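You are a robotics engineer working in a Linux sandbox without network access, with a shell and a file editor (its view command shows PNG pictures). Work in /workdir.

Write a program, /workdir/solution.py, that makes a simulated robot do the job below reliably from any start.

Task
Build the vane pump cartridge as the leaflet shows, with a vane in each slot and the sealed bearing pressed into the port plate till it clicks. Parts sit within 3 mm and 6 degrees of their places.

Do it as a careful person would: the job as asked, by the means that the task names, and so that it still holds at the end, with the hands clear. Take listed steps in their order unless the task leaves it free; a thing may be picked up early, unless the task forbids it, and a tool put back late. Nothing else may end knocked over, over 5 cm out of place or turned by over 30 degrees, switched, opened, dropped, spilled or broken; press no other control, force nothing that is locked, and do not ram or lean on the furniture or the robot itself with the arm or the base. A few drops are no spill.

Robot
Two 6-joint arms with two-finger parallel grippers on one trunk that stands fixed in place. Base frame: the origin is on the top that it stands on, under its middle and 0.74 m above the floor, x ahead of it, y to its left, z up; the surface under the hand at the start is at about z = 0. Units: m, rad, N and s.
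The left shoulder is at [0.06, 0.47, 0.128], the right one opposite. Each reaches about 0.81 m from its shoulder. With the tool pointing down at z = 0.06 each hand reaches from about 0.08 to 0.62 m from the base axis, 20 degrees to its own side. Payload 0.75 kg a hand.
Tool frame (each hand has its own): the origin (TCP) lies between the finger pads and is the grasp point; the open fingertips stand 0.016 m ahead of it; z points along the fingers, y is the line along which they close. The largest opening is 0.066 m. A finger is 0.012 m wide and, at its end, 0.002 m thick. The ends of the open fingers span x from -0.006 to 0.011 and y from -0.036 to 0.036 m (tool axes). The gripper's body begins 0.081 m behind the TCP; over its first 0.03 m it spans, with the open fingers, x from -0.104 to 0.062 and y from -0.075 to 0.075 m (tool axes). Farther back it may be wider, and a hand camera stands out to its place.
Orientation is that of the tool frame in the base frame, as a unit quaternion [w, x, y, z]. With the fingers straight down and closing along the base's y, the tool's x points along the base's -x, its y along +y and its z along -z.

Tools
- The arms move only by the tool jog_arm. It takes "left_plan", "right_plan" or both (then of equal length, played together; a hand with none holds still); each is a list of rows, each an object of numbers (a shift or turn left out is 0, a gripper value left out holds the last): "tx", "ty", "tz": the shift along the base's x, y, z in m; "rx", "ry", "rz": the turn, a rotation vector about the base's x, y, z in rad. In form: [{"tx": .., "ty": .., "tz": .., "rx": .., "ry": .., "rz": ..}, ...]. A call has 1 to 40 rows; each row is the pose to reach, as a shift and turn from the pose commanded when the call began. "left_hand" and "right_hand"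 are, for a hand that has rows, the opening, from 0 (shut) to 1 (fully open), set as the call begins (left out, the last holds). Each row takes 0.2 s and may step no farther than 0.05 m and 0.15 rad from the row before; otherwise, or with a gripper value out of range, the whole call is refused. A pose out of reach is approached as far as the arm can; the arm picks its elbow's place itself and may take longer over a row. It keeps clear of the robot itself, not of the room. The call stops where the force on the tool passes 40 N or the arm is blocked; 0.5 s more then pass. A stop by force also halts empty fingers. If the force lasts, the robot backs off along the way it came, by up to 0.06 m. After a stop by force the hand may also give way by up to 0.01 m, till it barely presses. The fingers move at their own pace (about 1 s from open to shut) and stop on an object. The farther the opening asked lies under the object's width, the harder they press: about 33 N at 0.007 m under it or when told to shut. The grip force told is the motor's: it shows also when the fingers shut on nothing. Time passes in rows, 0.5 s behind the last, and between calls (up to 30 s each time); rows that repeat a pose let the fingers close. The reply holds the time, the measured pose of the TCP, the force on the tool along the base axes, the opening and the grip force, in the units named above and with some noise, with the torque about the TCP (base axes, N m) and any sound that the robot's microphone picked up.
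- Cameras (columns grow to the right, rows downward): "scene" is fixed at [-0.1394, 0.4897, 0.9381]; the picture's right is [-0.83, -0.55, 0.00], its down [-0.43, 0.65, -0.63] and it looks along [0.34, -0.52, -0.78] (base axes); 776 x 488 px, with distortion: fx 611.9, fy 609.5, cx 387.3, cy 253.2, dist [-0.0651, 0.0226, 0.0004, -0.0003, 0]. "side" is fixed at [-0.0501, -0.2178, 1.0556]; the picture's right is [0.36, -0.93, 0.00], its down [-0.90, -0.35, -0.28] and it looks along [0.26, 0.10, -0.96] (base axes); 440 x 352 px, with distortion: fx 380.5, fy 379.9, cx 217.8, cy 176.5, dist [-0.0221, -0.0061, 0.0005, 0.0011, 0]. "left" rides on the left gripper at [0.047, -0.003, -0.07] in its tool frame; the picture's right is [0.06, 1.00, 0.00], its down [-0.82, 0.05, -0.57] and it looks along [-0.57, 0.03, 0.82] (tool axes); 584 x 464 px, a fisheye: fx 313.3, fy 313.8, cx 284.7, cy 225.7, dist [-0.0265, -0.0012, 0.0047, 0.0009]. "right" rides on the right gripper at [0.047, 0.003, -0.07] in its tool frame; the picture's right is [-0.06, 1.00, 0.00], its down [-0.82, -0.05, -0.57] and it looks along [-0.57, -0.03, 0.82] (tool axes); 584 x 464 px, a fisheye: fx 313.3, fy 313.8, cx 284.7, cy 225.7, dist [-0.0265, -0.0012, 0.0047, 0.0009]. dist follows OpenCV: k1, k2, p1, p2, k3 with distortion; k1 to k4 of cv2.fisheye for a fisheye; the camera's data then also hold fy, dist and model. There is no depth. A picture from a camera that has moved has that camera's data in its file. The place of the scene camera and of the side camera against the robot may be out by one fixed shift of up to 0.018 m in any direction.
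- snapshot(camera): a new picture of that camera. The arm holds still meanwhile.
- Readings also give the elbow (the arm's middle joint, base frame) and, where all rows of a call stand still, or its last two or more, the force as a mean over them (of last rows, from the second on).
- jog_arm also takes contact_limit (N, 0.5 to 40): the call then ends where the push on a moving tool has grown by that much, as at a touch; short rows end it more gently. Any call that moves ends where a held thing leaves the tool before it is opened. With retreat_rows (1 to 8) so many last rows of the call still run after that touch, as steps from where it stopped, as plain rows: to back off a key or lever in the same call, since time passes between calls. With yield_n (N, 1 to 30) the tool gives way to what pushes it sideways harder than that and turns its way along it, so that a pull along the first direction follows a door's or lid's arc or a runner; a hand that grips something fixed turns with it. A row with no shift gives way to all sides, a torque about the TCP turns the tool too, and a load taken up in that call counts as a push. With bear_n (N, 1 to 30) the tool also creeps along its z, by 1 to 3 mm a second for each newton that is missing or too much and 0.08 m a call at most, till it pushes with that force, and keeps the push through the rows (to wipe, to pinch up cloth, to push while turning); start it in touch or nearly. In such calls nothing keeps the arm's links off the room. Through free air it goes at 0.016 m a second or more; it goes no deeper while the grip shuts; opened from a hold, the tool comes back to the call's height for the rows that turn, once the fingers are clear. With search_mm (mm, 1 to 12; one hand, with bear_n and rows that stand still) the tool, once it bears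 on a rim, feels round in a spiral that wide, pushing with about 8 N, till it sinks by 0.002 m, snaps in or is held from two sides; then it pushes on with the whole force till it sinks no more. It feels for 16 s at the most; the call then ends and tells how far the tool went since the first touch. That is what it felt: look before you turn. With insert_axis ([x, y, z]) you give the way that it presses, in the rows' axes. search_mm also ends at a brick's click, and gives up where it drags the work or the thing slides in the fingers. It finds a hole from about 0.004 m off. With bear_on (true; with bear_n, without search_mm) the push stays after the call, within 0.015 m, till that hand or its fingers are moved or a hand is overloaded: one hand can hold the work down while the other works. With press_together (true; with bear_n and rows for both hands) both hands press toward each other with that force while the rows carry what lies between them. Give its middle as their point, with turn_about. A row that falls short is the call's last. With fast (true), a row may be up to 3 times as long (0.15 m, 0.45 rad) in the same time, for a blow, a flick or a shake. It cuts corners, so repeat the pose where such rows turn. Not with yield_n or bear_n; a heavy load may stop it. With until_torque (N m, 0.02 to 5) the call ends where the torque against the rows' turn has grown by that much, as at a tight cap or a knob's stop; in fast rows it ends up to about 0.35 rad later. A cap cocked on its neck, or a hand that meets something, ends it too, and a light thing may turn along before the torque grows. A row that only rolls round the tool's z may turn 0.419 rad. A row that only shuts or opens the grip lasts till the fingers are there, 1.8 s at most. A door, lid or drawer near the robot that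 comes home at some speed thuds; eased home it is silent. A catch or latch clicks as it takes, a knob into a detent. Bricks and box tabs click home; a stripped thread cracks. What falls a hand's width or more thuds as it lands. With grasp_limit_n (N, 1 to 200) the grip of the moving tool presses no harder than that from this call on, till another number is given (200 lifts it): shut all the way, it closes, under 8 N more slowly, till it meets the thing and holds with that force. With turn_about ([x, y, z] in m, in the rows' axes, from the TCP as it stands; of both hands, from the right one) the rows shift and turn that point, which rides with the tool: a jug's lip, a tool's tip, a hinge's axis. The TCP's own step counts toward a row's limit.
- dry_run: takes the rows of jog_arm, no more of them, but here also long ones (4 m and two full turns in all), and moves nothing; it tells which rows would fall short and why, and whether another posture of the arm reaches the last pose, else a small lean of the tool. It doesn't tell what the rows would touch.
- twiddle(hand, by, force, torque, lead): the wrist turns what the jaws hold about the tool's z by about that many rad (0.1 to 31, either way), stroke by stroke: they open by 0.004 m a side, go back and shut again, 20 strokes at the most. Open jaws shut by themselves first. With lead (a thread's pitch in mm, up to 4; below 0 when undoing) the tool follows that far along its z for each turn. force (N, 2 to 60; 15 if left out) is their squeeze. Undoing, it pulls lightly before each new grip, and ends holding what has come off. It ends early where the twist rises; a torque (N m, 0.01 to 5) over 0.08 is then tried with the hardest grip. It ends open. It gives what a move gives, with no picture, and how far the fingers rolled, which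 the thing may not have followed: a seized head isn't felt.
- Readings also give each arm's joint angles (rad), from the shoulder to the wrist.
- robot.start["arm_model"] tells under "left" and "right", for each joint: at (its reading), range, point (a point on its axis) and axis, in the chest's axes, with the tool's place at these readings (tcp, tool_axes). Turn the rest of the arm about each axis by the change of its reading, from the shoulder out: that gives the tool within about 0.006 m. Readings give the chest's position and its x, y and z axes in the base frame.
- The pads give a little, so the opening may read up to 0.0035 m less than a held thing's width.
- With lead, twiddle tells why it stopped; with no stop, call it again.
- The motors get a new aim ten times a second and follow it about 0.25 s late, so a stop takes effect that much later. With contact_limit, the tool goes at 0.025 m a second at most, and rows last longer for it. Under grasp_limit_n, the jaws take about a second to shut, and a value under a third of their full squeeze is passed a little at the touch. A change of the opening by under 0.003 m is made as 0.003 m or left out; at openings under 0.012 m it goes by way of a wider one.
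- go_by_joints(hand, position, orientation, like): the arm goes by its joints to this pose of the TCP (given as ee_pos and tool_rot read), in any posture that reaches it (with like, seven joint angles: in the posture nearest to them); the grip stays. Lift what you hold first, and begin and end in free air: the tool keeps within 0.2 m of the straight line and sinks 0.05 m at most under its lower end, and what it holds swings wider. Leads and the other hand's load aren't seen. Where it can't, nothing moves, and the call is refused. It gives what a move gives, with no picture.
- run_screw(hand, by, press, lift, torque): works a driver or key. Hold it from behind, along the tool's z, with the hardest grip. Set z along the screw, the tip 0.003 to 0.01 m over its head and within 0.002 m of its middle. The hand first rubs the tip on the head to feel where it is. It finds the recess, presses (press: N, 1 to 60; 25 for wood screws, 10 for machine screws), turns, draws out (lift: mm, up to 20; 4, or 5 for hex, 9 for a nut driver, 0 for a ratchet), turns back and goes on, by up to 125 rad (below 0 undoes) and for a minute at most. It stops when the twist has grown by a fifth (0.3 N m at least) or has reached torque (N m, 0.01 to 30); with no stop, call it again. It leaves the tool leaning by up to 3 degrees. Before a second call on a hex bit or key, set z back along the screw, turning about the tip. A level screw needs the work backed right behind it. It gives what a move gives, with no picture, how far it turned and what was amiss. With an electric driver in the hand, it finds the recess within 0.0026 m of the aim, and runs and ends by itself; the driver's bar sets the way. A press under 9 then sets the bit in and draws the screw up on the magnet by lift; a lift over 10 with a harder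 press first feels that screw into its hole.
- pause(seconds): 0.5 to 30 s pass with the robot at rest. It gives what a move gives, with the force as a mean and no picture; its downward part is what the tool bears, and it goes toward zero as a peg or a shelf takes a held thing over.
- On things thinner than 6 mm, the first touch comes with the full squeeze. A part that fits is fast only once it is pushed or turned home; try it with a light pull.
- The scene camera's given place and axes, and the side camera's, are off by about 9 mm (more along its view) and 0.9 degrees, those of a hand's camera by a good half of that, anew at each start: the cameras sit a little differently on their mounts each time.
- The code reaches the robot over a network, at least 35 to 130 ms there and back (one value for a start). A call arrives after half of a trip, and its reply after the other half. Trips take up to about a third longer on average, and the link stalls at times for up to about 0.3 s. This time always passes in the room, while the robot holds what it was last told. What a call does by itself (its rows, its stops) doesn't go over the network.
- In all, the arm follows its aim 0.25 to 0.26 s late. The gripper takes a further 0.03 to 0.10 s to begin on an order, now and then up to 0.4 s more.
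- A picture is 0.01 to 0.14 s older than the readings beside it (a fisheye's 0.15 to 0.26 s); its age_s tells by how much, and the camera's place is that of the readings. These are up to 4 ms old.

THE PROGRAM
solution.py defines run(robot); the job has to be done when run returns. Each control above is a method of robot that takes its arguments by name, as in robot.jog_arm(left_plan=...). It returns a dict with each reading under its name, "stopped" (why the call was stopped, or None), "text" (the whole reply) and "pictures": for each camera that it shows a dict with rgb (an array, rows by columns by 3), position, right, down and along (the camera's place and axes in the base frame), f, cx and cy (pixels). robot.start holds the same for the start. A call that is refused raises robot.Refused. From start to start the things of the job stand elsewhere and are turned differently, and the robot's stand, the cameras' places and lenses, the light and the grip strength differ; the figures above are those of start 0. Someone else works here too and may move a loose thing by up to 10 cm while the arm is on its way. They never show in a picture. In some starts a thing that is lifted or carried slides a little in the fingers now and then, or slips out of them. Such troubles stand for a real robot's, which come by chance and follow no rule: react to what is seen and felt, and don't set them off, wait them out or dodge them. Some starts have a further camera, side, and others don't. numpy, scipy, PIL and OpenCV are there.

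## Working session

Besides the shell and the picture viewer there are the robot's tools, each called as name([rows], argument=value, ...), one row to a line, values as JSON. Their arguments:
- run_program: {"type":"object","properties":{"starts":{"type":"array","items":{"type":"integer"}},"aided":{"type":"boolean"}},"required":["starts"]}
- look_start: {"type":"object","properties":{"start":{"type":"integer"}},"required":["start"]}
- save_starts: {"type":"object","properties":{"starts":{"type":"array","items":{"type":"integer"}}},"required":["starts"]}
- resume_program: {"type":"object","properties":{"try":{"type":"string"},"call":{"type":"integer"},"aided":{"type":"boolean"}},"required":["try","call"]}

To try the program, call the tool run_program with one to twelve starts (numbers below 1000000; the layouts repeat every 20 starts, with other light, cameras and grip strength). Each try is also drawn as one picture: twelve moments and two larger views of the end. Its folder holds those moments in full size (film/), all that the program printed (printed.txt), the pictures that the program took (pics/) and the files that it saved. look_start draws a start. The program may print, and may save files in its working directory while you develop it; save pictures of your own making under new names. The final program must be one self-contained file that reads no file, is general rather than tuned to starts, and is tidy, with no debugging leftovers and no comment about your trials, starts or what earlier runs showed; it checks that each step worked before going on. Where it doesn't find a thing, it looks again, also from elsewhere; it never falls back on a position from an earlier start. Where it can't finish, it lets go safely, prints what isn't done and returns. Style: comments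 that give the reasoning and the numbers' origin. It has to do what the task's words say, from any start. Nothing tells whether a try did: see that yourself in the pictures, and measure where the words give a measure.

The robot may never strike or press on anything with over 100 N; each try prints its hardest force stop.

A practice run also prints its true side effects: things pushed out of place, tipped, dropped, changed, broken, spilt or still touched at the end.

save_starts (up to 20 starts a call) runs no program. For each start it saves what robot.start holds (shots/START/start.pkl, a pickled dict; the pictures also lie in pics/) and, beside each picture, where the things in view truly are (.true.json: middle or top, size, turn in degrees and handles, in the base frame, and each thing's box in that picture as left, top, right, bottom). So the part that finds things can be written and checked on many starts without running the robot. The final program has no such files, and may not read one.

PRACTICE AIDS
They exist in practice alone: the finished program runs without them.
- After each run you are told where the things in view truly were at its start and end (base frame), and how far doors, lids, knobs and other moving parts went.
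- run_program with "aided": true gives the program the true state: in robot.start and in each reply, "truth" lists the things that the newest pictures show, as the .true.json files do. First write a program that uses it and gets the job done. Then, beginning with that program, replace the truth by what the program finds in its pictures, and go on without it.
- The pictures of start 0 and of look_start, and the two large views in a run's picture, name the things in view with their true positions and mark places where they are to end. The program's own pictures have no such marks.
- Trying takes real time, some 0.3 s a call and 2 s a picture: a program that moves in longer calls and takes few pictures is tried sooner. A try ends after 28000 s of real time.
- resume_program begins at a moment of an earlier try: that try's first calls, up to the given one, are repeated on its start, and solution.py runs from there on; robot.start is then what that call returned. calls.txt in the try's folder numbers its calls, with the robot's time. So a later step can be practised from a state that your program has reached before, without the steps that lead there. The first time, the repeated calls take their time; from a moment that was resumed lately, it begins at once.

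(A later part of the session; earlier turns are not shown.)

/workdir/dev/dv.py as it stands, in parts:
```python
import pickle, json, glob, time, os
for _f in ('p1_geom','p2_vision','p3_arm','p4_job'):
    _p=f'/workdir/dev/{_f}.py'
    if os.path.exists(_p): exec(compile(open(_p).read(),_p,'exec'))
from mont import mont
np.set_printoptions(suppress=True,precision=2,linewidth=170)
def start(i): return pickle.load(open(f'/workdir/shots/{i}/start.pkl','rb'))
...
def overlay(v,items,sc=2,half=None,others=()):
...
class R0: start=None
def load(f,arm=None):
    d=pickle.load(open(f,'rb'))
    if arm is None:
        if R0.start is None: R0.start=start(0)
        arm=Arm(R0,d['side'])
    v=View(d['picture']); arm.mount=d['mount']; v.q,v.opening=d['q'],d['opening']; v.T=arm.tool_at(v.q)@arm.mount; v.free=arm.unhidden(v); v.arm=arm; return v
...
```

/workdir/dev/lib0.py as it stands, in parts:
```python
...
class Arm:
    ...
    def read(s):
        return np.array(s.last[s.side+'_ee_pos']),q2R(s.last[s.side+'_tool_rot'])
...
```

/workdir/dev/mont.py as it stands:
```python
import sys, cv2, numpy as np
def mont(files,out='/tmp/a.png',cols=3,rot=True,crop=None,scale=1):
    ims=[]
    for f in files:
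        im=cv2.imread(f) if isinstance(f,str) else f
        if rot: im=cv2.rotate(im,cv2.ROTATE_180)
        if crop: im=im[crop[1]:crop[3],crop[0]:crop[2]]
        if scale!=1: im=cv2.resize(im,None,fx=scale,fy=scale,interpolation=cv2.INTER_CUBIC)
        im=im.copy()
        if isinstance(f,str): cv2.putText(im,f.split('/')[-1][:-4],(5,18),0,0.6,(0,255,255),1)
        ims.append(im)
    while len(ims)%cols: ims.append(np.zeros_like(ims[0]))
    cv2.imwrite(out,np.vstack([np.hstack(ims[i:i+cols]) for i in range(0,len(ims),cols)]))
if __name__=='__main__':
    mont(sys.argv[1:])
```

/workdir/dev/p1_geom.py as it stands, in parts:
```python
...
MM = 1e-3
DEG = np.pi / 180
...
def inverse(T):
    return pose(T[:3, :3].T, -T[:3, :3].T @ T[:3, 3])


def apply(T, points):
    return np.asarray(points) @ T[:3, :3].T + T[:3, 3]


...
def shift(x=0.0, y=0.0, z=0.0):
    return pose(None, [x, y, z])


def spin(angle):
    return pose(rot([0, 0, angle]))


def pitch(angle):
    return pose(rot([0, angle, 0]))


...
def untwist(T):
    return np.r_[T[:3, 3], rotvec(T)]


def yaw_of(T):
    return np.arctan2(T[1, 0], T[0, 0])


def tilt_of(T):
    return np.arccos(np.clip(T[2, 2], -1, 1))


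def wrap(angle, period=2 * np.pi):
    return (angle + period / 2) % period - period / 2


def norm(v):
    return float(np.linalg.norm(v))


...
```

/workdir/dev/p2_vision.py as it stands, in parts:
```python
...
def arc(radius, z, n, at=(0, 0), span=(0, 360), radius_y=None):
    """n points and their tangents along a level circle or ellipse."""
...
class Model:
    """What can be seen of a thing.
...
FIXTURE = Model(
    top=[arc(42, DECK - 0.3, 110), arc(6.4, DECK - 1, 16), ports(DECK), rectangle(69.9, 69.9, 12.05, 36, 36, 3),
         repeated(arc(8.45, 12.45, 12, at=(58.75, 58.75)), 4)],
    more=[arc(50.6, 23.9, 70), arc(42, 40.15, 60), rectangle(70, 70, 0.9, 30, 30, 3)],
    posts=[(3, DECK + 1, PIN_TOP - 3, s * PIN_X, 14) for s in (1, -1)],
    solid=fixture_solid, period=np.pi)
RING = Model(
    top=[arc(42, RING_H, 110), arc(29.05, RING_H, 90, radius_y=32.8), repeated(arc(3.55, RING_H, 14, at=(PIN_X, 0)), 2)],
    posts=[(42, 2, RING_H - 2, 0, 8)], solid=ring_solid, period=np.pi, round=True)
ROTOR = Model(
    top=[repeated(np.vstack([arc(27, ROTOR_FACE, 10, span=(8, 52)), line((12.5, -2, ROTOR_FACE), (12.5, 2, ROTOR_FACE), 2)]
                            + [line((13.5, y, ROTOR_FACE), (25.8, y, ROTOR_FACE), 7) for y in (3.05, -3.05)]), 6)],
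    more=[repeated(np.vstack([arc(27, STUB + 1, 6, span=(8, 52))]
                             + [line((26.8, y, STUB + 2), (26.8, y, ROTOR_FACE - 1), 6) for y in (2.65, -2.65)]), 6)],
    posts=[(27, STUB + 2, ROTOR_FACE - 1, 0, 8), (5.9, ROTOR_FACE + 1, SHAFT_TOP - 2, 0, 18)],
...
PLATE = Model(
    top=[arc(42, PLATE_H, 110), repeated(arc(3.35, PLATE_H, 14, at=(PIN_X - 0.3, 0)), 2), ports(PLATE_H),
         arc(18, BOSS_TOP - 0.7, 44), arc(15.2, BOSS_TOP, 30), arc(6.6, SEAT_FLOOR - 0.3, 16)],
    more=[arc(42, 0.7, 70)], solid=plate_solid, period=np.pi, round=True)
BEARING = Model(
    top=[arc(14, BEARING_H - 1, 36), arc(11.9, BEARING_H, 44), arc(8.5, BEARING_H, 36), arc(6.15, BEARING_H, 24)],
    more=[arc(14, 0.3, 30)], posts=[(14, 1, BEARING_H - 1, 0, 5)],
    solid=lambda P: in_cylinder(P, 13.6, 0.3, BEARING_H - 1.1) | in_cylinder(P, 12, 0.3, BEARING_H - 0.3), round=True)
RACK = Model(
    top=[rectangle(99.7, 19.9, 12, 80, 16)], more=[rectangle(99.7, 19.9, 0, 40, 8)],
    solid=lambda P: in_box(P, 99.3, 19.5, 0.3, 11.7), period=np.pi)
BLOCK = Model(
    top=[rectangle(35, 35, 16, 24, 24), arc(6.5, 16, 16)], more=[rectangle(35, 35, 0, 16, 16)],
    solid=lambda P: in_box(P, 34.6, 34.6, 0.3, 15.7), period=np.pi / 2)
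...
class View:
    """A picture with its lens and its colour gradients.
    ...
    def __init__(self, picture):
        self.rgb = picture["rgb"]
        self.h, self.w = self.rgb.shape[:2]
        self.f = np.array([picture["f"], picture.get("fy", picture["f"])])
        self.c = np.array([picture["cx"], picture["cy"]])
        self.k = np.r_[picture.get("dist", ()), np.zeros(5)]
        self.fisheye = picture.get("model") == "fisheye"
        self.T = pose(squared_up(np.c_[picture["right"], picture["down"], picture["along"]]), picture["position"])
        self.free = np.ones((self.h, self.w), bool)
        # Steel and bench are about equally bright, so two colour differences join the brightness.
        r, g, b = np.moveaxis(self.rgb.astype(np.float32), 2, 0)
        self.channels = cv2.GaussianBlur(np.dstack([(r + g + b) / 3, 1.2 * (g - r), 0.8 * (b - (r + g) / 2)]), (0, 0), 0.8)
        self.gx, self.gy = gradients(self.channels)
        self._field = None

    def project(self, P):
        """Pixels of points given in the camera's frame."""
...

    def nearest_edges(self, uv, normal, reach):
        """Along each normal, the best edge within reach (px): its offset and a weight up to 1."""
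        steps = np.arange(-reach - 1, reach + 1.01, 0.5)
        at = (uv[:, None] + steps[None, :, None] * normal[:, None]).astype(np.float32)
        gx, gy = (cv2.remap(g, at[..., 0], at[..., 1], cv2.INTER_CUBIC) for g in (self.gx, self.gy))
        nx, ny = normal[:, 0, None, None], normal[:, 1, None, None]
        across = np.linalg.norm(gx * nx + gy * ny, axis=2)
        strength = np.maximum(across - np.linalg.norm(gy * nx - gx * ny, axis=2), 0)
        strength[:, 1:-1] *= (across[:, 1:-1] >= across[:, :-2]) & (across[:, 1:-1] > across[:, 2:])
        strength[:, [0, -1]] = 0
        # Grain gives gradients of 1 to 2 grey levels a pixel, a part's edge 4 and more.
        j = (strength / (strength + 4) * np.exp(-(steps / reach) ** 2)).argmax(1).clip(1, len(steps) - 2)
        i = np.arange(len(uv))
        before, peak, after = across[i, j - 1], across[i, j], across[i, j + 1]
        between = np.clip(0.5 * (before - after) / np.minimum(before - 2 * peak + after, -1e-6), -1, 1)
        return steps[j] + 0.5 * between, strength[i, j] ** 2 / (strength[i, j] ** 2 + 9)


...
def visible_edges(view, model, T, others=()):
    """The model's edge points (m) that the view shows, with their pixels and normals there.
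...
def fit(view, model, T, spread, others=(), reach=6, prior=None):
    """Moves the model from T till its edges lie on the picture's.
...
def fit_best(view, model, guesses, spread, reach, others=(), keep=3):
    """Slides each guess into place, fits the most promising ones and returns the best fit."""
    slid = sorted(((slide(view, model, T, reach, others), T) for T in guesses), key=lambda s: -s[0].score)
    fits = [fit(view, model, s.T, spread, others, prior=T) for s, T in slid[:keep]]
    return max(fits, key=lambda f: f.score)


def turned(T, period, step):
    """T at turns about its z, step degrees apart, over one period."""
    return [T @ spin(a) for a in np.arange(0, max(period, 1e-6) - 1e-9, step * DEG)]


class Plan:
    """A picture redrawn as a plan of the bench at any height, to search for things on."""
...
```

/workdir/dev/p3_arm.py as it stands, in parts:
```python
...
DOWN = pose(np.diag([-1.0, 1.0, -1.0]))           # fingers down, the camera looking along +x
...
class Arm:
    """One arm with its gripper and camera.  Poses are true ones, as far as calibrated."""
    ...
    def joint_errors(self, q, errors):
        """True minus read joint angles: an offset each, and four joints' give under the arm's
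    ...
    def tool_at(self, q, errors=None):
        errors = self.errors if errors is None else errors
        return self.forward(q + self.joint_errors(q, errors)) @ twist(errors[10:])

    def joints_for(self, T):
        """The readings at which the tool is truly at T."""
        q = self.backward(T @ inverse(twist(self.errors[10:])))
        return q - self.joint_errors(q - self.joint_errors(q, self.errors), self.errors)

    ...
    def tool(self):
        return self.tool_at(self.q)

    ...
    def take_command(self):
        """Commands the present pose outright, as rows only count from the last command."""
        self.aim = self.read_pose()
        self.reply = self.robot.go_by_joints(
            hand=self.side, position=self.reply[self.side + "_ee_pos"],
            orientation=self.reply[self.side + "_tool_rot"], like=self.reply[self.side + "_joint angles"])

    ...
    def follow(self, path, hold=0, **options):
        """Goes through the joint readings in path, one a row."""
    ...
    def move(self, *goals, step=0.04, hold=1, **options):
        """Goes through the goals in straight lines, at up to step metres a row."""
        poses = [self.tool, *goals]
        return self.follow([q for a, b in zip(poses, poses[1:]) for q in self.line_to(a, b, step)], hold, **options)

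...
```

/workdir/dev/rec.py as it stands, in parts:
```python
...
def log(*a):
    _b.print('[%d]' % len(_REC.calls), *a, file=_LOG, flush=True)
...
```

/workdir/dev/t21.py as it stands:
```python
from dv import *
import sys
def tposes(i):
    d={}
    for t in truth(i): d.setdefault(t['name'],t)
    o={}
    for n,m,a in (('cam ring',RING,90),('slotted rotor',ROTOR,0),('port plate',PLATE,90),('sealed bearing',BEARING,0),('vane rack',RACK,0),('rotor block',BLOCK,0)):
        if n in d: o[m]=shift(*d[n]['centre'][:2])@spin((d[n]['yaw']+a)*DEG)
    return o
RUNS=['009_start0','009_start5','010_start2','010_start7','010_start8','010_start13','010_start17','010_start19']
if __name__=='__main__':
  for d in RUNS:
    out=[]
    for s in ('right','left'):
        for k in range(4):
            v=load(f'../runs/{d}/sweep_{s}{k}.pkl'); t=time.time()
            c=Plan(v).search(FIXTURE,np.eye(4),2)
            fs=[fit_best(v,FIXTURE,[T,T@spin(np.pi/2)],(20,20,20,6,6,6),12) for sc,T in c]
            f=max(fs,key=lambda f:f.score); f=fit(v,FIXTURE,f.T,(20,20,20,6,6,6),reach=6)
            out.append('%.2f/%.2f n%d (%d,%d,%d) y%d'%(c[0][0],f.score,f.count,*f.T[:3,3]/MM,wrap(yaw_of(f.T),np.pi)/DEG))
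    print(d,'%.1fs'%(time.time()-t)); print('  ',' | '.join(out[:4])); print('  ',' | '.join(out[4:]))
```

```bash
cd /workdir/dev; cat > p4_survey.py <<'E'


# --------------------------------------------------------------------------------------
# Finding the things, and calibrating the arms on them
# --------------------------------------------------------------------------------------

UNITS = np.repeat([MM, DEG], 3)
# How far the entries of Arm.errors are expected to lie from zero: joint offsets, the give of
# four joints (per N m), and the tool's own place.
ERROR_SPREAD = np.r_[np.full(6, 2 * DEG), np.array([0.3, 0.3, 1, 1]) * DEG, np.full(3, 3 * MM), np.full(3, 0.5 * DEG)]


def guesses_round(model, T):
    """T and its turns about the model's axis that a search on the plan can't tell from it."""
    if model.round:
        return turned(T, model.period, 7.5)
    return [T, T @ spin(np.pi / 2)] if model is FIXTURE else [T]


def agreed(views, model, T, others):
    """Fits a guess in each view that shows most of it.  Gives the best fit, and as merit the
    sum of the scores less what chance gives: a printed figure fits in one view at most."""
    fits = []
    for view in sorted(views, key=lambda v: norm(v.T[:3, 3] - T[:3, 3])):
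        P, _, _ = visible_edges(view, model, T, others)
        if len(P) > 0.45 * len(model.edges) and norm(view.T[:3, 3] - T[:3, 3]) < 0.55 and len(fits) < 4:
            found = fit_best(view, model, [T] if fits else guesses_round(model, T), (10, 10, 5, 2, 2, 5), 14, others)
            found.view = view
            fits.append(found)
            T = T if len(fits) > 1 else found.T
    return sum(f.score - 0.4 for f in fits), sorted(fits, key=lambda f: -f.score)


def search(views, model, others):
    """The fits, best first, of the likeliest place of a thing; none if it isn't in the views."""
    best, best_fits = 0.15, []
    for rest in model.rests:
        candidates = sorted((c for view in views for c in view.plan().search(model, rest, 2, others)), key=lambda c: -c[0])
        tried = []
        for _, T in candidates:
            if len(tried) < 4 and all(norm(T[:3, 3] - t[:3, 3]) > 0.02 for t in tried):
                tried.append(T)
                merit, fits = agreed(views, model, T, others)
                log('   ', '%.2f merit %.2f' % (_, merit), T[:3, 3] / MM, ['%.2f' % f.score for f in fits])
                if merit > best:
                    best, best_fits = merit, fits
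    return best_fits


def calibrate(arms, sightings):
    """Fits both arms' errors so that each thing stands flat on the bench, in one place for
    all views.  sightings: for each model, its fits."""
    terms = []
    for k, (model, fits) in enumerate(sightings.items()):
        for f in fits:
            seen = inverse(f.view.T) @ f.T @ spin(wrap(yaw_of(fits[0].T) - yaw_of(f.T)) - wrap(yaw_of(fits[0].T) - yaw_of(f.T), model.period))
            R, p = f.view.T[:3, :3].T @ f.T[:3, :3], seen[:3, 3]
            carry = np.block([[R, np.cross(p, R.T).T], [np.zeros((3, 3)), R]])
            # On top of the fit's own scatter: play in the joints, and 0.4 % of the distance.
            scatter = carry @ np.linalg.inv(f.information) @ carry.T + np.diag((UNITS * np.repeat([0.3, 0.12], 3)) ** 2)
            scatter[:3, :3] += np.outer(p, p) * 0.004 ** 2
            terms.append((k, f.view, seen, np.linalg.inv(np.linalg.cholesky(scatter))))
    views = {view for _, view, _, _ in terms}
    first = np.array([[*fits[0].T[:2, 3], yaw_of(fits[0].T)] for fits in sightings.values()])

    def unpack(x):
        return dict(zip(arms, x[:32].reshape(2, 16) * ERROR_SPREAD)), first + x[32:].reshape(-1, 3) * 0.01

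    def misfit(x):
        errors, places = unpack(x)
        cameras = {view: view.arm.tool_at(view.q, errors[view.arm]) @ view.arm.mount for view in views}
        things = [inverse(shift(*p[:2]) @ spin(p[2])) for p in places]
        return np.concatenate([x[:32]] + [W @ untwist(seen @ things[k] @ cameras[view]) for k, view, seen, W in terms])

    start = np.r_[np.concatenate([arm.errors / ERROR_SPREAD for arm in arms]), np.zeros(first.size)]
    solved = least_squares(misfit, start, loss="soft_l1", f_scale=2.0, max_nfev=15)
    errors, places = unpack(solved.x)
    log('calibrated', len(terms), 'rms %.2f' % np.sqrt(np.mean(solved.fun[32:] ** 2)), 'prior %.1f' % (solved.fun[:32] ** 2).sum())
    for arm in arms:
        arm.errors = errors[arm]
    return {model: shift(*p[:2]) @ spin(p[2]) for model, p in zip(sightings, places)}
E
python3 - <<'E'
s=open('/workdir/dev/p2_vision.py').read()
s=s.replace('''    def nearest_edges(self''','''    def plan(self):
        if self._plan is None:
            self._plan = Plan(self)
        return self._plan

    def nearest_edges(self''').replace('self._field = None\n\n','self._field = self._plan = None\n\n',1)
open('/workdir/dev/p2_vision.py','w').write(s)
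s=open('/workdir/dev/dv.py').read()
s=s.replace("('p1_geom','p2_vision','p3_arm','p4_job')","('p1_geom','p2_vision','p3_arm','p4_survey','p5_plan','p6_job')").replace("from mont import mont","from mont import mont\nlog=print")
open('/workdir/dev/dv.py','w').write(s)
E
cat > t22.py <<'E'
from dv import *
import dv,sys
from t21 import tposes,RUNS
R0.start=start(0)
NAMES={RING:'ring',ROTOR:'rotor',PLATE:'plate',BEARING:'bearing',RACK:'rack',BLOCK:'block',FIXTURE:'fixture'}
def do(d,verbose):
    dv.log=print if verbose else (lambda *a:None)
    arms=[Arm(R0,s) for s in ('right','left')]; views=[]; fits=[]; t=time.time()
    for a in arms:
        sw=[load(f'../runs/{d}/sweep_{a.side}{k}.pkl',a) for k in range(4)]; views+=sw
        v=sw[3]; T=v.plan().search(FIXTURE,np.eye(4),1)[0][1]
        T=fit_best(v,FIXTURE,guesses_round(FIXTURE,T),(20,20,20,6,6,6),12).T
        for v in sw[1:]+[load(f'../runs/{d}/cal_{a.side}{k}.pkl',a) for k in range(4)]:
            f=fit_best(v,FIXTURE,[T],(20,20,20,6,6,6),60); f=fit(v,FIXTURE,f.T,(20,20,20,6,6,6),reach=10); f.view=v
            if f.score>.6: fits.append(f)
    S={FIXTURE:fits}; P=calibrate(arms,S)
    def redo():
        for v in {f.view for fs in S.values() for f in fs}|set(views):
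            new=v.arm.tool_at(v.q)@v.arm.mount
            for fs in S.values():
                for f in fs:
                    if f.view is v: f.T=new@inverse(v.T)@f.T
            v.T=new; v._plan=None
    redo(); tp=tposes(int(d.split('start')[1])); print(d,len(fits),P[FIXTURE][:2,3]/MM,'%.2f'%(yaw_of(P[FIXTURE])/DEG),'%.1fs'%(time.time()-t))
    found={}
    for m in (RACK,BLOCK,RING,PLATE,ROTOR,BEARING):
        dv.log(NAMES[m]); fs=search(views,m,list(P.items()))
        if fs:
            P[m]=fs[0].T; found[m]=fs
            if m not in (ROTOR,BEARING): S[m]=[f for f in fs if f.score>.6]
    P1=dict(P); P.update(calibrate(arms,{m:f for m,f in S.items() if f})); S.update(found); redo()
    for m in (RACK,BLOCK,RING,PLATE,ROTOR,BEARING):
        if m not in found: print('   MISSING',NAMES[m]); continue
        T=found[m][0].T if m in (ROTOR,BEARING) else P[m]
        c=apply(T,[0,0,.036 if m is ROTOR else 0])
        print('   %-8s'%NAMES[m],' '.join('%.2f'%f.score for f in found[m]),(c[:2]-tp[m][:2,3])/MM if m in tp else '', 'yaw %.1f'%(wrap(yaw_of(T)-yaw_of(tp[m]),m.period or 1e-9)/DEG) if m in tp else '','tilt %.1f z %.1f'%(tilt_of(found[m][0].T)/DEG,found[m][0].T[2,3]/MM))
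    print('   fixture',P[FIXTURE][:2,3]/MM,'%.2f'%(yaw_of(P[FIXTURE])/DEG),'%.1fs'%(time.time()-t))
if __name__=='__main__':
    for d in (sys.argv[1:] or RUNS): do(d,len(sys.argv)>1)
E
python3 t22.py 010_start13
```

```text
calibrated 14 rms 1.10 prior 9.2
010_start13 14 [238.33  46.91] 179.84 5.3s
rack
    0.82 merit 1.60 [ 104.36 -161.24    0.  ] ['0.97', '0.96', '0.87']
    0.66 merit 1.55 [ 113.36 -183.74    0.  ] ['0.96', '0.92', '0.87']
    0.56 merit 1.37 [  94.33 -140.55    0.  ] ['0.89', '0.88', '0.80']
    0.44 merit 0.18 [549.47 226.68   0.  ] ['0.58']
block
    0.85 merit 2.12 [308.95 255.63   0.  ] ['0.97', '0.93', '0.92', '0.91']
    0.42 merit 0.17 [582.47 265.68   0.  ] ['0.57']
    0.41 merit -0.01 [ -15.64 -431.24    0.  ] ['0.39']
    0.41 merit -0.03 [-12.05 429.63   0.  ] ['0.37']
ring
    0.58 merit 1.49 [ 54.47 213.18   0.  ] ['0.91', '0.89', '0.89']
    0.56 merit 0.41 [374.54  14.59   0.  ] ['0.61', '0.54', '0.53', '0.33']
    0.50 merit 0.99 [376.97  49.68   0.  ] ['0.67', '0.66', '0.65', '0.61']
    0.28 merit -0.03 [602.83 -34.04   0.  ] ['0.52', '0.26']
plate
    0.65 merit 1.82 [382.33  33.46   0.  ] ['0.88', '0.87', '0.85', '0.81']
    0.24 merit -0.43 [301.2  332.51   0.  ] ['0.30', '0.27', '0.20']
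    0.23 merit -0.00 [598.97 259.68   0.  ] ['0.40']
    0.22 merit -0.06 [608.83 -11.54   0.  ] ['0.38', '0.35']
rotor
    0.23 merit 0.30 [289.45 341.13   0.  ] ['0.61', '0.52', '0.37']
    0.15 merit -0.35 [361.04  -3.41   0.  ] ['0.38', '0.30', '0.29', '0.28']
    0.14 merit -0.90 [379.45  81.63   0.  ] ['0.28', '0.17', '0.13', '0.12']
    0.13 merit -0.13 [593.83  -7.04   0.  ] ['0.39', '0.28']
    0.22 merit 0.95 [289.45 320.13   2.8 ] ['0.76', '0.71', '0.69']
    0.18 merit -0.16 [598.33 -52.04   2.8 ] ['0.39', '0.25']
    0.18 merit -1.27 [205.45 167.13   2.8 ] ['0.14', '0.08', '0.06', '0.06']
    0.17 merit 0.32 [508.53 -27.44   2.8 ] ['0.64', '0.61', '0.38', '0.30']
bearing
    0.88 merit 1.33 [353.83 -91.04   0.  ] ['0.95', '0.72', '0.67', '0.59']
    0.49 merit 0.11 [617.83 -20.54   0.  ] ['0.51', '0.40']
    0.33 merit 0.01 [295.45 357.63   0.  ] ['0.41']
    0.32 merit -0.14 [570.03 -69.44   0.  ] ['0.39', '0.27']
calibrated 28 rms 1.02 prior 9.1
   rack     0.97 0.96 0.87 [ 1.93 -3.95] yaw -0.1 tilt 2.1 z 0.8
   block    0.97 0.93 0.92 0.91 [ 3.45 -0.19] yaw -0.5 tilt 1.5 z 1.9
   ring     0.91 0.89 0.89 [ 1.97 -1.15] yaw 0.3 tilt 1.0 z 1.1
   plate    0.88 0.87 0.85 0.81 [ 4.28 -2.9 ] yaw 0.1 tilt 0.3 z 0.7
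   rotor    0.76 0.71 0.69 [3.89 2.01] yaw 2.3 tilt 31.3 z 7.0
   bearing  0.95 0.72 0.67 0.59 [ 4.97 -3.31] yaw -0.0 tilt 0.8 z -4.5
   fixture [237.98  47.46] 179.93 33.7s
```

```bash
cd /workdir/dev; sed -i 's/(RACK,BLOCK,RING,PLATE,ROTOR,BEARING)/(RACK,BLOCK,PLATE,RING,ROTOR,BEARING)/' t22.py; export OMP_NUM_THREADS=1; (python3 -c "
from t22 import *
for d in RUNS[:4]: do(d,False)" > /tmp/o1 2>&1 &  python3 -c "
from t22 import *
for d in RUNS[4:]: do(d,False)" > /tmp/o2 2>&1; wait); cat /tmp/o1 /tmp/o2
```

```text
009_start0 14 [238.02   0.69] -179.58 5.3s
   rack     0.98 0.98 0.95 0.91 [ 3.32 -1.66] yaw 0.2 tilt 1.1 z 3.5
   block    0.98 0.95 0.94 0.85 [0.71 1.5 ] yaw 0.4 tilt 0.2 z 3.7
   plate    0.90 0.85 0.83 0.82 [ 4.45 -0.92] yaw 0.6 tilt 1.4 z -2.1
   ring     0.94 0.94 0.86 0.85 [-0.1  0.5] yaw 1.0 tilt 0.6 z -6.6
   rotor    0.77 0.74 0.68 0.61 [ 2.81 -0.84] yaw 0.7 tilt 0.6 z -0.7
   bearing  0.96 0.63 [ 5.   -0.64] yaw 0.0 tilt 0.7 z -4.0
   fixture [237.1   -0.22] -179.68 35.2s
009_start5 14 [238.31 -98.83] 0.44 5.5s
   rack     0.98 0.95 [5.7  0.95] yaw 0.4 tilt 3.7 z -1.1
   block    0.95 0.95 0.93 0.92 [0.12 4.06] yaw 0.7 tilt 0.4 z 1.9
   plate    0.84 0.81 [ 2.51 -0.97] yaw 0.7 tilt 0.5 z 1.9
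   ring     0.92 0.90 0.87 0.82 [5.06 3.81] yaw 0.5 tilt 0.7 z -1.7
   rotor    0.70 0.68 0.65 0.59 [2.08 4.05] yaw -0.0 tilt 2.0 z -1.8
   bearing  0.81 0.65 0.59 0.58 [8.54 5.42] yaw -0.0 tilt 1.2 z -3.6
   fixture [238.43 -97.71] 0.62 33.9s
010_start2 14 [290.54  48.49] -179.99 5.3s
   rack     0.96 0.94 0.94 0.94 [ 3.75 -4.12] yaw -0.4 tilt 0.9 z 2.8
   block    0.99 0.95 0.91 [ 5.04 -1.35] yaw 0.2 tilt 0.2 z 3.6
   plate    0.92 0.85 0.84 0.81 [ 4.72 -3.31] yaw -0.3 tilt 0.3 z -0.0
   ring     0.91 0.87 0.85 0.85 [ 7.26 -1.92] yaw 0.1 tilt 0.8 z -2.2
   rotor    0.72 0.71 0.62 [ 7.18 -1.83] yaw -0.0 tilt 33.2 z 2.4
   bearing  0.94 0.90 0.61 0.61 [4.38 2.9 ] yaw -0.0 tilt 1.3 z -5.6
   fixture [289.89  47.15] 179.91 33.5s
010_start7 14 [286.6  51.2] -179.41 5.0s
   rack     0.97 0.89 0.88 [3.44 3.5 ] yaw 0.5 tilt 3.1 z 3.4
   block    0.99 0.96 0.91 [-1.46  3.29] yaw 0.5 tilt 1.3 z 2.1
   plate    0.88 0.84 0.83 0.83 [4.29 1.21] yaw 0.7 tilt 0.3 z 1.7
   ring     0.99 0.91 0.90 0.88 [-1.19  0.88] yaw 0.7 tilt 0.6 z -4.6
   rotor    0.84 0.83 0.74 0.73 [1.68 2.31] yaw 1.0 tilt 1.1 z 2.5
   bearing  0.68 0.60 0.60 [8.03 1.44] yaw 0.0 tilt 0.6 z -2.0
   fixture [285.87  50.64] -179.49 32.0s
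010_start8 14 [292.23  45.61] -0.05 5.6s
   rack     0.97 0.95 0.94 0.92 [ 5.44 -4.5 ] yaw -0.3 tilt 1.0 z 3.8
   block    0.99 0.96 0.90 [ 7.86 -1.63] yaw -0.1 tilt 1.4 z 2.9
   plate    0.86 0.83 0.78 0.78 [ 7.18 -4.55] yaw -0.4 tilt 0.7 z 3.4
   ring     0.99 0.94 0.88 0.76 [ 7.61 -2.78] yaw 0.4 tilt 0.6 z -2.7
   rotor    0.79 0.72 0.72 0.62 [ 8.5  -3.02] yaw -1.3 tilt 31.8 z 4.6
   bearing  0.82 0.67 0.61 0.60 [ 5.9  -5.76] yaw 0.0 tilt 0.6 z -0.4
   fixture [291.89  45.61] -0.10 35.7s
010_start13 14 [238.33  46.91] 179.84 5.0s
   rack     0.97 0.96 0.87 [ 1.93 -3.95] yaw -0.1 tilt 2.1 z 0.8
   block    0.97 0.93 0.92 0.91 [ 3.45 -0.19] yaw -0.5 tilt 1.5 z 1.9
   plate    0.88 0.87 0.85 0.81 [ 4.28 -2.9 ] yaw 0.1 tilt 0.3 z 0.7
   ring     0.91 0.89 0.89 [ 1.97 -1.15] yaw 0.3 tilt 1.0 z 1.1
   rotor    0.76 0.71 0.69 [3.89 2.01] yaw 2.3 tilt 31.3 z 7.0
   bearing  0.95 0.72 0.67 0.59 [ 4.97 -3.31] yaw -0.0 tilt 0.8 z -4.5
   fixture [237.98  47.46] 179.93 32.6s
010_start17 14 [287.03 149.4 ] 179.52 5.0s
   rack     0.99 0.98 0.93 0.88 [ 0.09 -1.23] yaw -0.8 tilt 0.5 z 2.5
   block    0.98 0.90 [4.68 0.3 ] yaw -0.4 tilt 1.8 z 3.9
   plate    0.89 0.83 [ 5.23 -1.15] yaw 0.2 tilt 0.7 z 0.9
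   ring     0.99 0.98 0.90 [3.85 0.14] yaw -0.8 tilt 0.4 z -3.2
   rotor    0.94 0.83 0.75 0.74 [1.63 5.38] yaw -0.8 tilt 0.1 z -1.5
   bearing  0.99 0.65 0.62 0.57 [-0.29  2.66] yaw 0.0 tilt 0.6 z -1.2
   fixture [287.59 149.53] 179.47 32.8s
010_start19 14 [286.09  95.92] -1.04 4.8s
   rack     0.97 0.96 0.95 0.84 [ 1.07 -3.  ] yaw -1.4 tilt 2.2 z 2.5
   block    0.93 0.91 [ 7.48 -3.15] yaw -1.0 tilt 0.6 z 2.9
   plate    0.88 0.87 0.81 [-3.88 -4.81] yaw -0.8 tilt 0.2 z 0.5
   ring     0.89 0.87 0.82 0.82 [ 6.64 -6.  ] yaw -1.0 tilt 0.9 z -4.2
   rotor    0.88 0.87 0.82 0.75 [ 5.19 -3.29] yaw -1.2 tilt 1.5 z -1.4
   bearing  0.65 0.62 0.62 0.61 [ 4.55 -2.2 ] yaw -0.0 tilt 0.6 z -2.6
   fixture [288.19  95.94] -0.92 31.9s
```

```bash
cd /workdir/dev
cat > e10.py <<'E'


def run(robot):
    arms=[Arm(robot,s) for s in ('right','left')]
    for arm in arms:
        arm.take_command(); arm.move(shift(.3,-.47*arm.sense,.27)@DOWN,hold=2)
    out=[]
    for arm in arms:
        s=arm.sense
        for (x,y,yaw,lean) in [(.3,-.3,30,0),(.25,-.03,60,-20),(.25,-.05,150,-25)][:3 if s>0 else 2]:
            T=shift(x,y*s,.15)@spin(yaw*s*DEG)@pitch(lean*DEG)@DOWN
            arm.move(shift(z=.03)@T)
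            q=arm.joints_for(T); d=np.sign(q-arm.joints_for(shift(z=.03)@T)+1e-9)
            E=np.array([1.5,2,2,4,4,4])*DEG; res=[]
            for sg in (1,-1,1,-1):
                arm.follow([q-sg*d*E*t for t in (.5,1,1,.8,.6,.4,.2,0)],hold=1); res.append((q-arm.q)*d)
            res=np.array(res)/DEG
            log(arm.side,(x,y,yaw,lean),'q',q/DEG,'d',d); log('  half band',(res[0]-res[1])/2,(res[2]-res[3])/2,'sag',(res[2]+res[3])/2*d)
            f=(res[2]-res[3])/2*DEG
            for ff in (0,1):
                top=arm.joints_for(shift(z=.03)@T)
                arm.follow([top-d*E*t for t in (.5,1,1,.5)]+[arm.joints_for(shift(z=h*MM)@T) for h in np.arange(28,-1,-4)],hold=1)
                T0=arm.tool; tr=[]
                for h in (4,8,12,16,20,24):
                    arm.follow([arm.joints_for(shift(z=h*MM)@T)-2*ff*f*d*(abs(top-q)>.3*DEG)]); tr.append((arm.tool[:3,3]-T0[:3,3])/MM)
                log('  ff',ff,' '.join('(%.1f %.1f %.1f)'%tuple(t) for t in tr))
        arm.move(shift(.3,-.47*s,.27)@DOWN)
E
cat p1_geom.py p2_vision.py p3_arm.py e10.py rec.py > ../solution.py
```

```text
(no output)
```

run_program(starts=[0,25])

```text
start 0: the program ran to its end; ended at 155 s after 101 calls; force stops 0; side effects: none; picture: runs/011_start0/film.png
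truly, at the start (base frame, m): cam ring middle [0.161, 0.188, 0.012], turned 87.0 degrees; slotted rotor middle [0.391, 0.188, 0.036], turned 44.0 degrees; carbon vane middle [0.204, -0.12, 0.016], turned -30.0 degrees; carbon vane middle [0.188, -0.148, 0.016], turned -30.0 degrees; carbon vane middle [0.172, -0.175, 0.016], turned -30.0 degrees; carbon vane middle [0.156, -0.203, 0.016], turned -30.0 degrees; carbon vane middle [0.14, -0.231, 0.016], turned -30.0 degrees; carbon vane middle [0.124, -0.258, 0.016], turned -30.0 degrees; port plate middle [0.358, -0.176, 0.01], turned 64.0 degrees; sealed bearing middle [0.343, -0.375, 0.005], turned -66.0 degrees; rotor block middle [0.27, 0.285, 0.008], turned -90.0 degrees; vane rack middle [0.164, -0.189, 0.006], turned -120.0 degrees; vane sets carton middle [0.68, 0.51, 0.025], turned -94.0 degrees; leaflet middle [0.565, -0.081, 0.133], turned -92.0 degrees
truly, at the end (base frame, m): cam ring middle [0.161, 0.188, 0.012], turned 87.0 degrees; slotted rotor middle [0.391, 0.188, 0.036], turned 44.0 degrees; carbon vane middle [0.204, -0.12, 0.016], turned -30.0 degrees; carbon vane middle [0.188, -0.148, 0.016], turned -30.0 degrees; carbon vane middle [0.172, -0.175, 0.016], turned -30.0 degrees; carbon vane middle [0.156, -0.203, 0.016], turned -30.0 degrees; carbon vane middle [0.14, -0.231, 0.016], turned -30.0 degrees; carbon vane middle [0.124, -0.258, 0.016], turned -30.0 degrees; port plate middle [0.358, -0.176, 0.01], turned 64.0 degrees; sealed bearing middle [0.343, -0.375, 0.005], turned -66.0 degrees; rotor block middle [0.27, 0.285, 0.008], turned -90.0 degrees; vane rack middle [0.164, -0.189, 0.006], turned -120.0 degrees

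start 25: the program ran to its end; ended at 159 s after 101 calls; force stops 0; side effects: none; picture: runs/011_start25/film.png
truly, at the start (base frame, m): cam ring middle [0.376, -0.079, 0.012], turned -102.0 degrees; slotted rotor middle [0.382, 0.189, 0.036], turned 91.0 degrees; carbon vane middle [0.155, -0.253, 0.016], turned 35.0 degrees; carbon vane middle [0.174, -0.28, 0.016], turned 35.0 degrees; carbon vane middle [0.192, -0.306, 0.016], turned 35.0 degrees; carbon vane middle [0.21, -0.332, 0.016], turned 35.0 degrees; carbon vane middle [0.228, -0.358, 0.016], turned 35.0 degrees; carbon vane middle [0.246, -0.385, 0.016], turned 35.0 degrees; port plate middle [0.012, -0.143, 0.01], turned -44.0 degrees; sealed bearing middle [0.427, -0.205, 0.005], turned -154.0 degrees; vane rack middle [0.201, -0.319, 0.006], turned -55.0 degrees; vane sets carton middle [0.68, 0.41, 0.025], turned -94.0 degrees; rotor block middle [0.27, 0.185, 0.008], turned -90.0 degrees; leaflet middle [0.616, -0.17, 0.133], turned -92.0 degrees; dowel pins carton middle [0.68, -0.62, 0.025], turned -85.0 degrees
truly, at the end (base frame, m): cam ring middle [0.376, -0.079, 0.012], turned -102.0 degrees; slotted rotor middle [0.382, 0.189, 0.036], turned 91.0 degrees; carbon vane middle [0.155, -0.253, 0.016], turned 35.0 degrees; carbon vane middle [0.174, -0.28, 0.016], turned 35.0 degrees; carbon vane middle [0.192, -0.306, 0.016], turned 35.0 degrees; carbon vane middle [0.21, -0.332, 0.016], turned 35.0 degrees; carbon vane middle [0.228, -0.358, 0.016], turned 35.0 degrees; carbon vane middle [0.246, -0.385, 0.016], turned 35.0 degrees; port plate middle [0.012, -0.143, 0.01], turned -44.0 degrees; sealed bearing middle [0.427, -0.205, 0.005], turned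 -154.0 degrees; vane rack middle [0.201, -0.319, 0.006], turned -55.0 degrees; rotor block middle [0.27, 0.185, 0.008], turned -90.0 degrees
```

```bash
cd /workdir/runs; cat 011_start*/log.txt
```

```text
[9] right (0.3, -0.3, 30, 0) q [ 35.31 -10.08 116.34   0.    73.74   5.31] d [ 1.  1.  1.  1. -1.  1.]
[9]   half band [0.37 0.45 0.48 0.07 0.1  0.29] [0.38 0.48 0.41 0.09 0.   0.24] sag [ 0.03 -0.47 -0.66 -0.06 -0.01  0.06]
[16]   ff 0 (-0.9 -0.8 -0.3) (-3.2 -2.4 -0.0) (-3.1 -2.3 2.8) (-2.6 -2.1 6.1) (-2.9 -2.1 9.8) (-3.0 -2.1 13.6)
[23]   ff 1 (-0.1 0.3 3.1) (0.2 0.8 7.2) (0.3 1.3 10.7) (-0.1 1.2 15.0) (-0.2 1.0 18.3) (-0.3 0.8 22.9)
[28] right (0.25, -0.03, 60, -20) q [67.75 11.9  91.9  -3.17 56.42  9.04] d [ 1.  1.  1. -1. -1.  1.]
[28]   half band [0.27 0.58 0.44 0.14 0.09 0.31] [ 0.3   0.81  0.17  0.14 -0.1   0.21] sag [-0.03 -1.08 -0.48  0.02 -0.27  0.  ]
[35]   ff 0 (-0.8 -1.8 -0.9) (-1.2 -2.8 -0.6) (-1.1 -3.0 1.3) (-0.7 -2.5 5.1) (-0.5 -2.3 7.7) (-0.6 -2.2 10.7)
[42]   ff 1 (-0.1 -0.8 3.2) (-0.8 -2.1 7.1) (-1.1 -1.8 11.4) (-1.3 -1.5 15.7) (-1.4 -1.5 20.1) (-1.2 -1.5 23.2)
[47] right (0.25, -0.05, 150, -25) q [ 55.14  21.49  78.92  25.13  82.61 -98.81] d [ 1.  1.  1.  1. -1. -1.]
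[47]   half band [ 0.27  0.83  0.29  0.27 -0.06  0.36] [0.32 0.73 0.53 0.16 0.23 0.45] sag [-0.02 -1.12 -0.66  0.1   0.1   0.16]
[54]   ff 0 (-0.9 -0.8 -0.2) (-1.6 -2.0 0.6) (-2.2 -2.6 2.6) (-1.8 -1.9 7.1) (-1.4 -1.4 11.0) (-1.2 -0.7 14.7)
[61]   ff 1 (-0.1 -0.6 4.9) (0.0 -0.2 9.7) (-0.2 -0.3 14.2) (0.3 0.2 17.7) (0.7 0.5 22.3) (0.4 0.2 25.5)
[67] left (0.3, -0.3, 30, 0) q [ 35.31 -10.08 116.34  -0.    73.74   5.31] d [ 1.  1.  1.  1. -1.  1.]
[67]   half band [0.22 0.52 0.37 0.09 0.   0.25] [0.24 0.54 0.43 0.13 0.16 0.26] sag [-0.08 -0.48 -0.68  0.01  0.05 -0.12]
[74]   ff 0 (-1.9 1.2 -0.2) (-3.3 2.2 0.2) (-3.1 2.2 3.0) (-3.2 2.0 6.6) (-2.9 1.9 11.5) (-2.6 1.8 15.2)
[81]   ff 1 (-0.9 0.3 4.3) (-1.7 0.5 7.8) (-0.9 0.1 11.7) (-1.3 0.4 15.5) (-1.3 0.2 19.9) (-1.5 0.4 24.4)
[86] left (0.25, -0.03, 60, -20) q [67.75 11.9  91.9  -3.17 56.42  9.04] d [ 1.  1.  1. -1. -1.  1.]
[86]   half band [0.26 0.62 0.44 0.13 0.06 0.22] [0.35 0.54 0.48 0.19 0.07 0.21] sag [ 0.06 -0.87 -0.93 -0.06  0.17  0.03]
[93]   ff 0 (-0.6 1.6 -0.8) (-1.2 3.2 -0.3) (-1.1 2.6 3.2) (-1.2 2.8 5.1) (-1.1 3.1 7.4) (-0.7 2.1 11.7)
[100]   ff 1 (0.1 0.0 2.0) (-0.6 0.2 6.1) (-0.7 -0.3 9.9) (-0.1 -1.0 14.9) (-0.3 -0.8 18.0) (-0.4 -0.5 21.4)
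[101] cpu 0.369372111
[9] right (0.3, -0.3, 30, 0) q [ 35.31 -10.08 116.34   0.    73.74   5.31] d [ 1.  1.  1.  1. -1.  1.]
[9]   half band [0.2  0.39 0.38 0.16 0.03 0.1 ] [0.4  0.42 0.49 0.09 0.2  0.37] sag [-0.02 -0.52 -0.65 -0.1   0.1   0.03]
[16]   ff 0 (-2.1 -1.3 -0.2) (-2.6 -1.6 2.6) (-2.5 -1.3 5.6) (-2.4 -1.3 8.0) (-2.6 -1.5 11.1) (-2.3 -1.3 14.9)
[23]   ff 1 (0.1 0.1 4.6) (-0.2 0.1 8.3) (0.6 0.3 12.3) (0.2 0.3 16.0) (0.5 0.5 19.9) (0.3 0.5 23.5)
[28] right (0.25, -0.03, 60, -20) q [67.75 11.9  91.9  -3.17 56.42  9.04] d [ 1.  1.  1. -1. -1.  1.]
[28]   half band [0.48 0.65 0.41 0.3  0.05 0.46] [0.47 0.57 0.46 0.21 0.03 0.46] sag [ 0.09 -0.91 -0.68 -0.26 -0.01  0.27]
[35]   ff 0 (-0.9 -1.5 -0.8) (-1.7 -3.3 -1.3) (-1.7 -2.5 2.6) (-1.8 -3.2 3.9) (-2.0 -2.9 6.5) (-1.7 -2.7 10.0)
[42]   ff 1 (0.0 -0.1 3.1) (-0.1 0.3 7.0) (-0.2 1.1 11.1) (-0.3 0.5 14.8) (-0.2 1.1 18.4) (-0.4 0.9 22.6)
[47] right (0.25, -0.05, 150, -25) q [ 55.14  21.49  78.92  25.13  82.61 -98.81] d [ 1.  1.  1.  1. -1. -1.]
[47]   half band [0.34 0.55 0.59 0.15 0.26 0.4 ] [0.43 0.55 0.51 0.08 0.23 0.16] sag [-0.02 -1.1  -0.56  0.34  0.09 -0.14]
[54]   ff 0 (-0.9 -1.4 0.3) (-1.9 -2.5 0.5) (-1.7 -2.2 3.4) (-2.3 -2.3 6.3) (-1.9 -1.8 9.9) (-2.0 -1.7 12.9)
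[61]   ff 1 (-1.1 -0.6 3.2) (-1.4 -0.6 6.8) (-1.4 -0.4 11.0) (-1.4 -0.2 14.9) (-1.4 -0.4 19.2) (-1.4 0.1 23.2)
[67] left (0.3, -0.3, 30, 0) q [ 35.31 -10.08 116.34  -0.    73.74   5.31] d [ 1.  1.  1.  1. -1.  1.]
[67]   half band [0.15 0.38 0.59 0.26 0.14 0.3 ] [ 0.31  0.48  0.49  0.   -0.01  0.47] sag [ 0.03 -0.49 -0.62  0.07 -0.02 -0.02]
[74]   ff 0 (-2.0 1.0 0.0) (-3.5 2.3 0.6) (-3.3 2.4 3.5) (-3.5 2.3 6.2) (-3.2 2.1 10.5) (-2.9 2.0 14.1)
[81]   ff 1 (-0.0 -0.2 4.0) (0.4 -0.4 8.2) (0.2 -0.2 11.5) (-0.0 0.1 16.3) (0.3 -0.2 19.7) (0.2 0.0 24.0)
[86] left (0.25, -0.03, 60, -20) q [67.75 11.9  91.9  -3.17 56.42  9.04] d [ 1.  1.  1. -1. -1.  1.]
[86]   half band [ 0.31  0.71  0.3   0.33 -0.1   0.47] [0.31 0.52 0.41 0.34 0.11 0.48] sag [-0.07 -0.99 -0.87  0.05  0.1  -0.15]
[93]   ff 0 (-0.5 1.6 -0.4) (-1.4 3.6 -1.0) (-1.3 3.4 1.7) (-0.9 3.1 4.3) (-0.7 2.9 7.3) (-0.9 3.3 9.3)
[100]   ff 1 (-0.8 1.1 1.1) (-1.1 0.2 4.5) (-1.1 0.5 8.3) (-0.8 0.0 12.1) (-0.9 0.2 16.6) (-0.8 -0.1 20.4)
[101] cpu 0.363084818
```

```bash
cd /workdir/dev; cat > t23.py <<'E'
from dv import *
import dv
from t22 import *
a=Arm(R0,'right')
for q in ([35.31,-10.08,116.34,0,73.74,5.31],[67.75,11.9,91.9,-3.17,56.42,9.04],[55.14,21.49,78.92,25.13,82.61,-98.81]):
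    e=np.zeros(16); e[6:10]=1; print(a.joint_errors(np.array(q)*DEG,e))
ims=[]
for d,f in (('010_start19','sweep_right3'),('010_start13','sweep_right1'),('010_start19','sweep_left1'),('010_start8','sweep_right3')):
    v=load(f'../runs/{d}/{f}.pkl')
    m=Model([arc(45,0,40),arc(45,25,40),arc(30,60,30),arc(30,120,30)])
    ims.append(overlay(v,[(m,np.eye(4))],1,120))
for i in (0,7):
    v=View(start(i)['pictures']['scene']); ims.append(overlay(v,[(m,np.eye(4))],1,120)[::-1,::-1])
mont(ims,cols=3,scale=1.7)
E
python3 t23.py
```

```text
[0.   3.51 3.39 0.   0.   0.  ]
[0.   6.05 3.7  0.04 0.26 0.  ]
[ 0.    6.69  3.45 -0.32 -0.05  0.  ]
```

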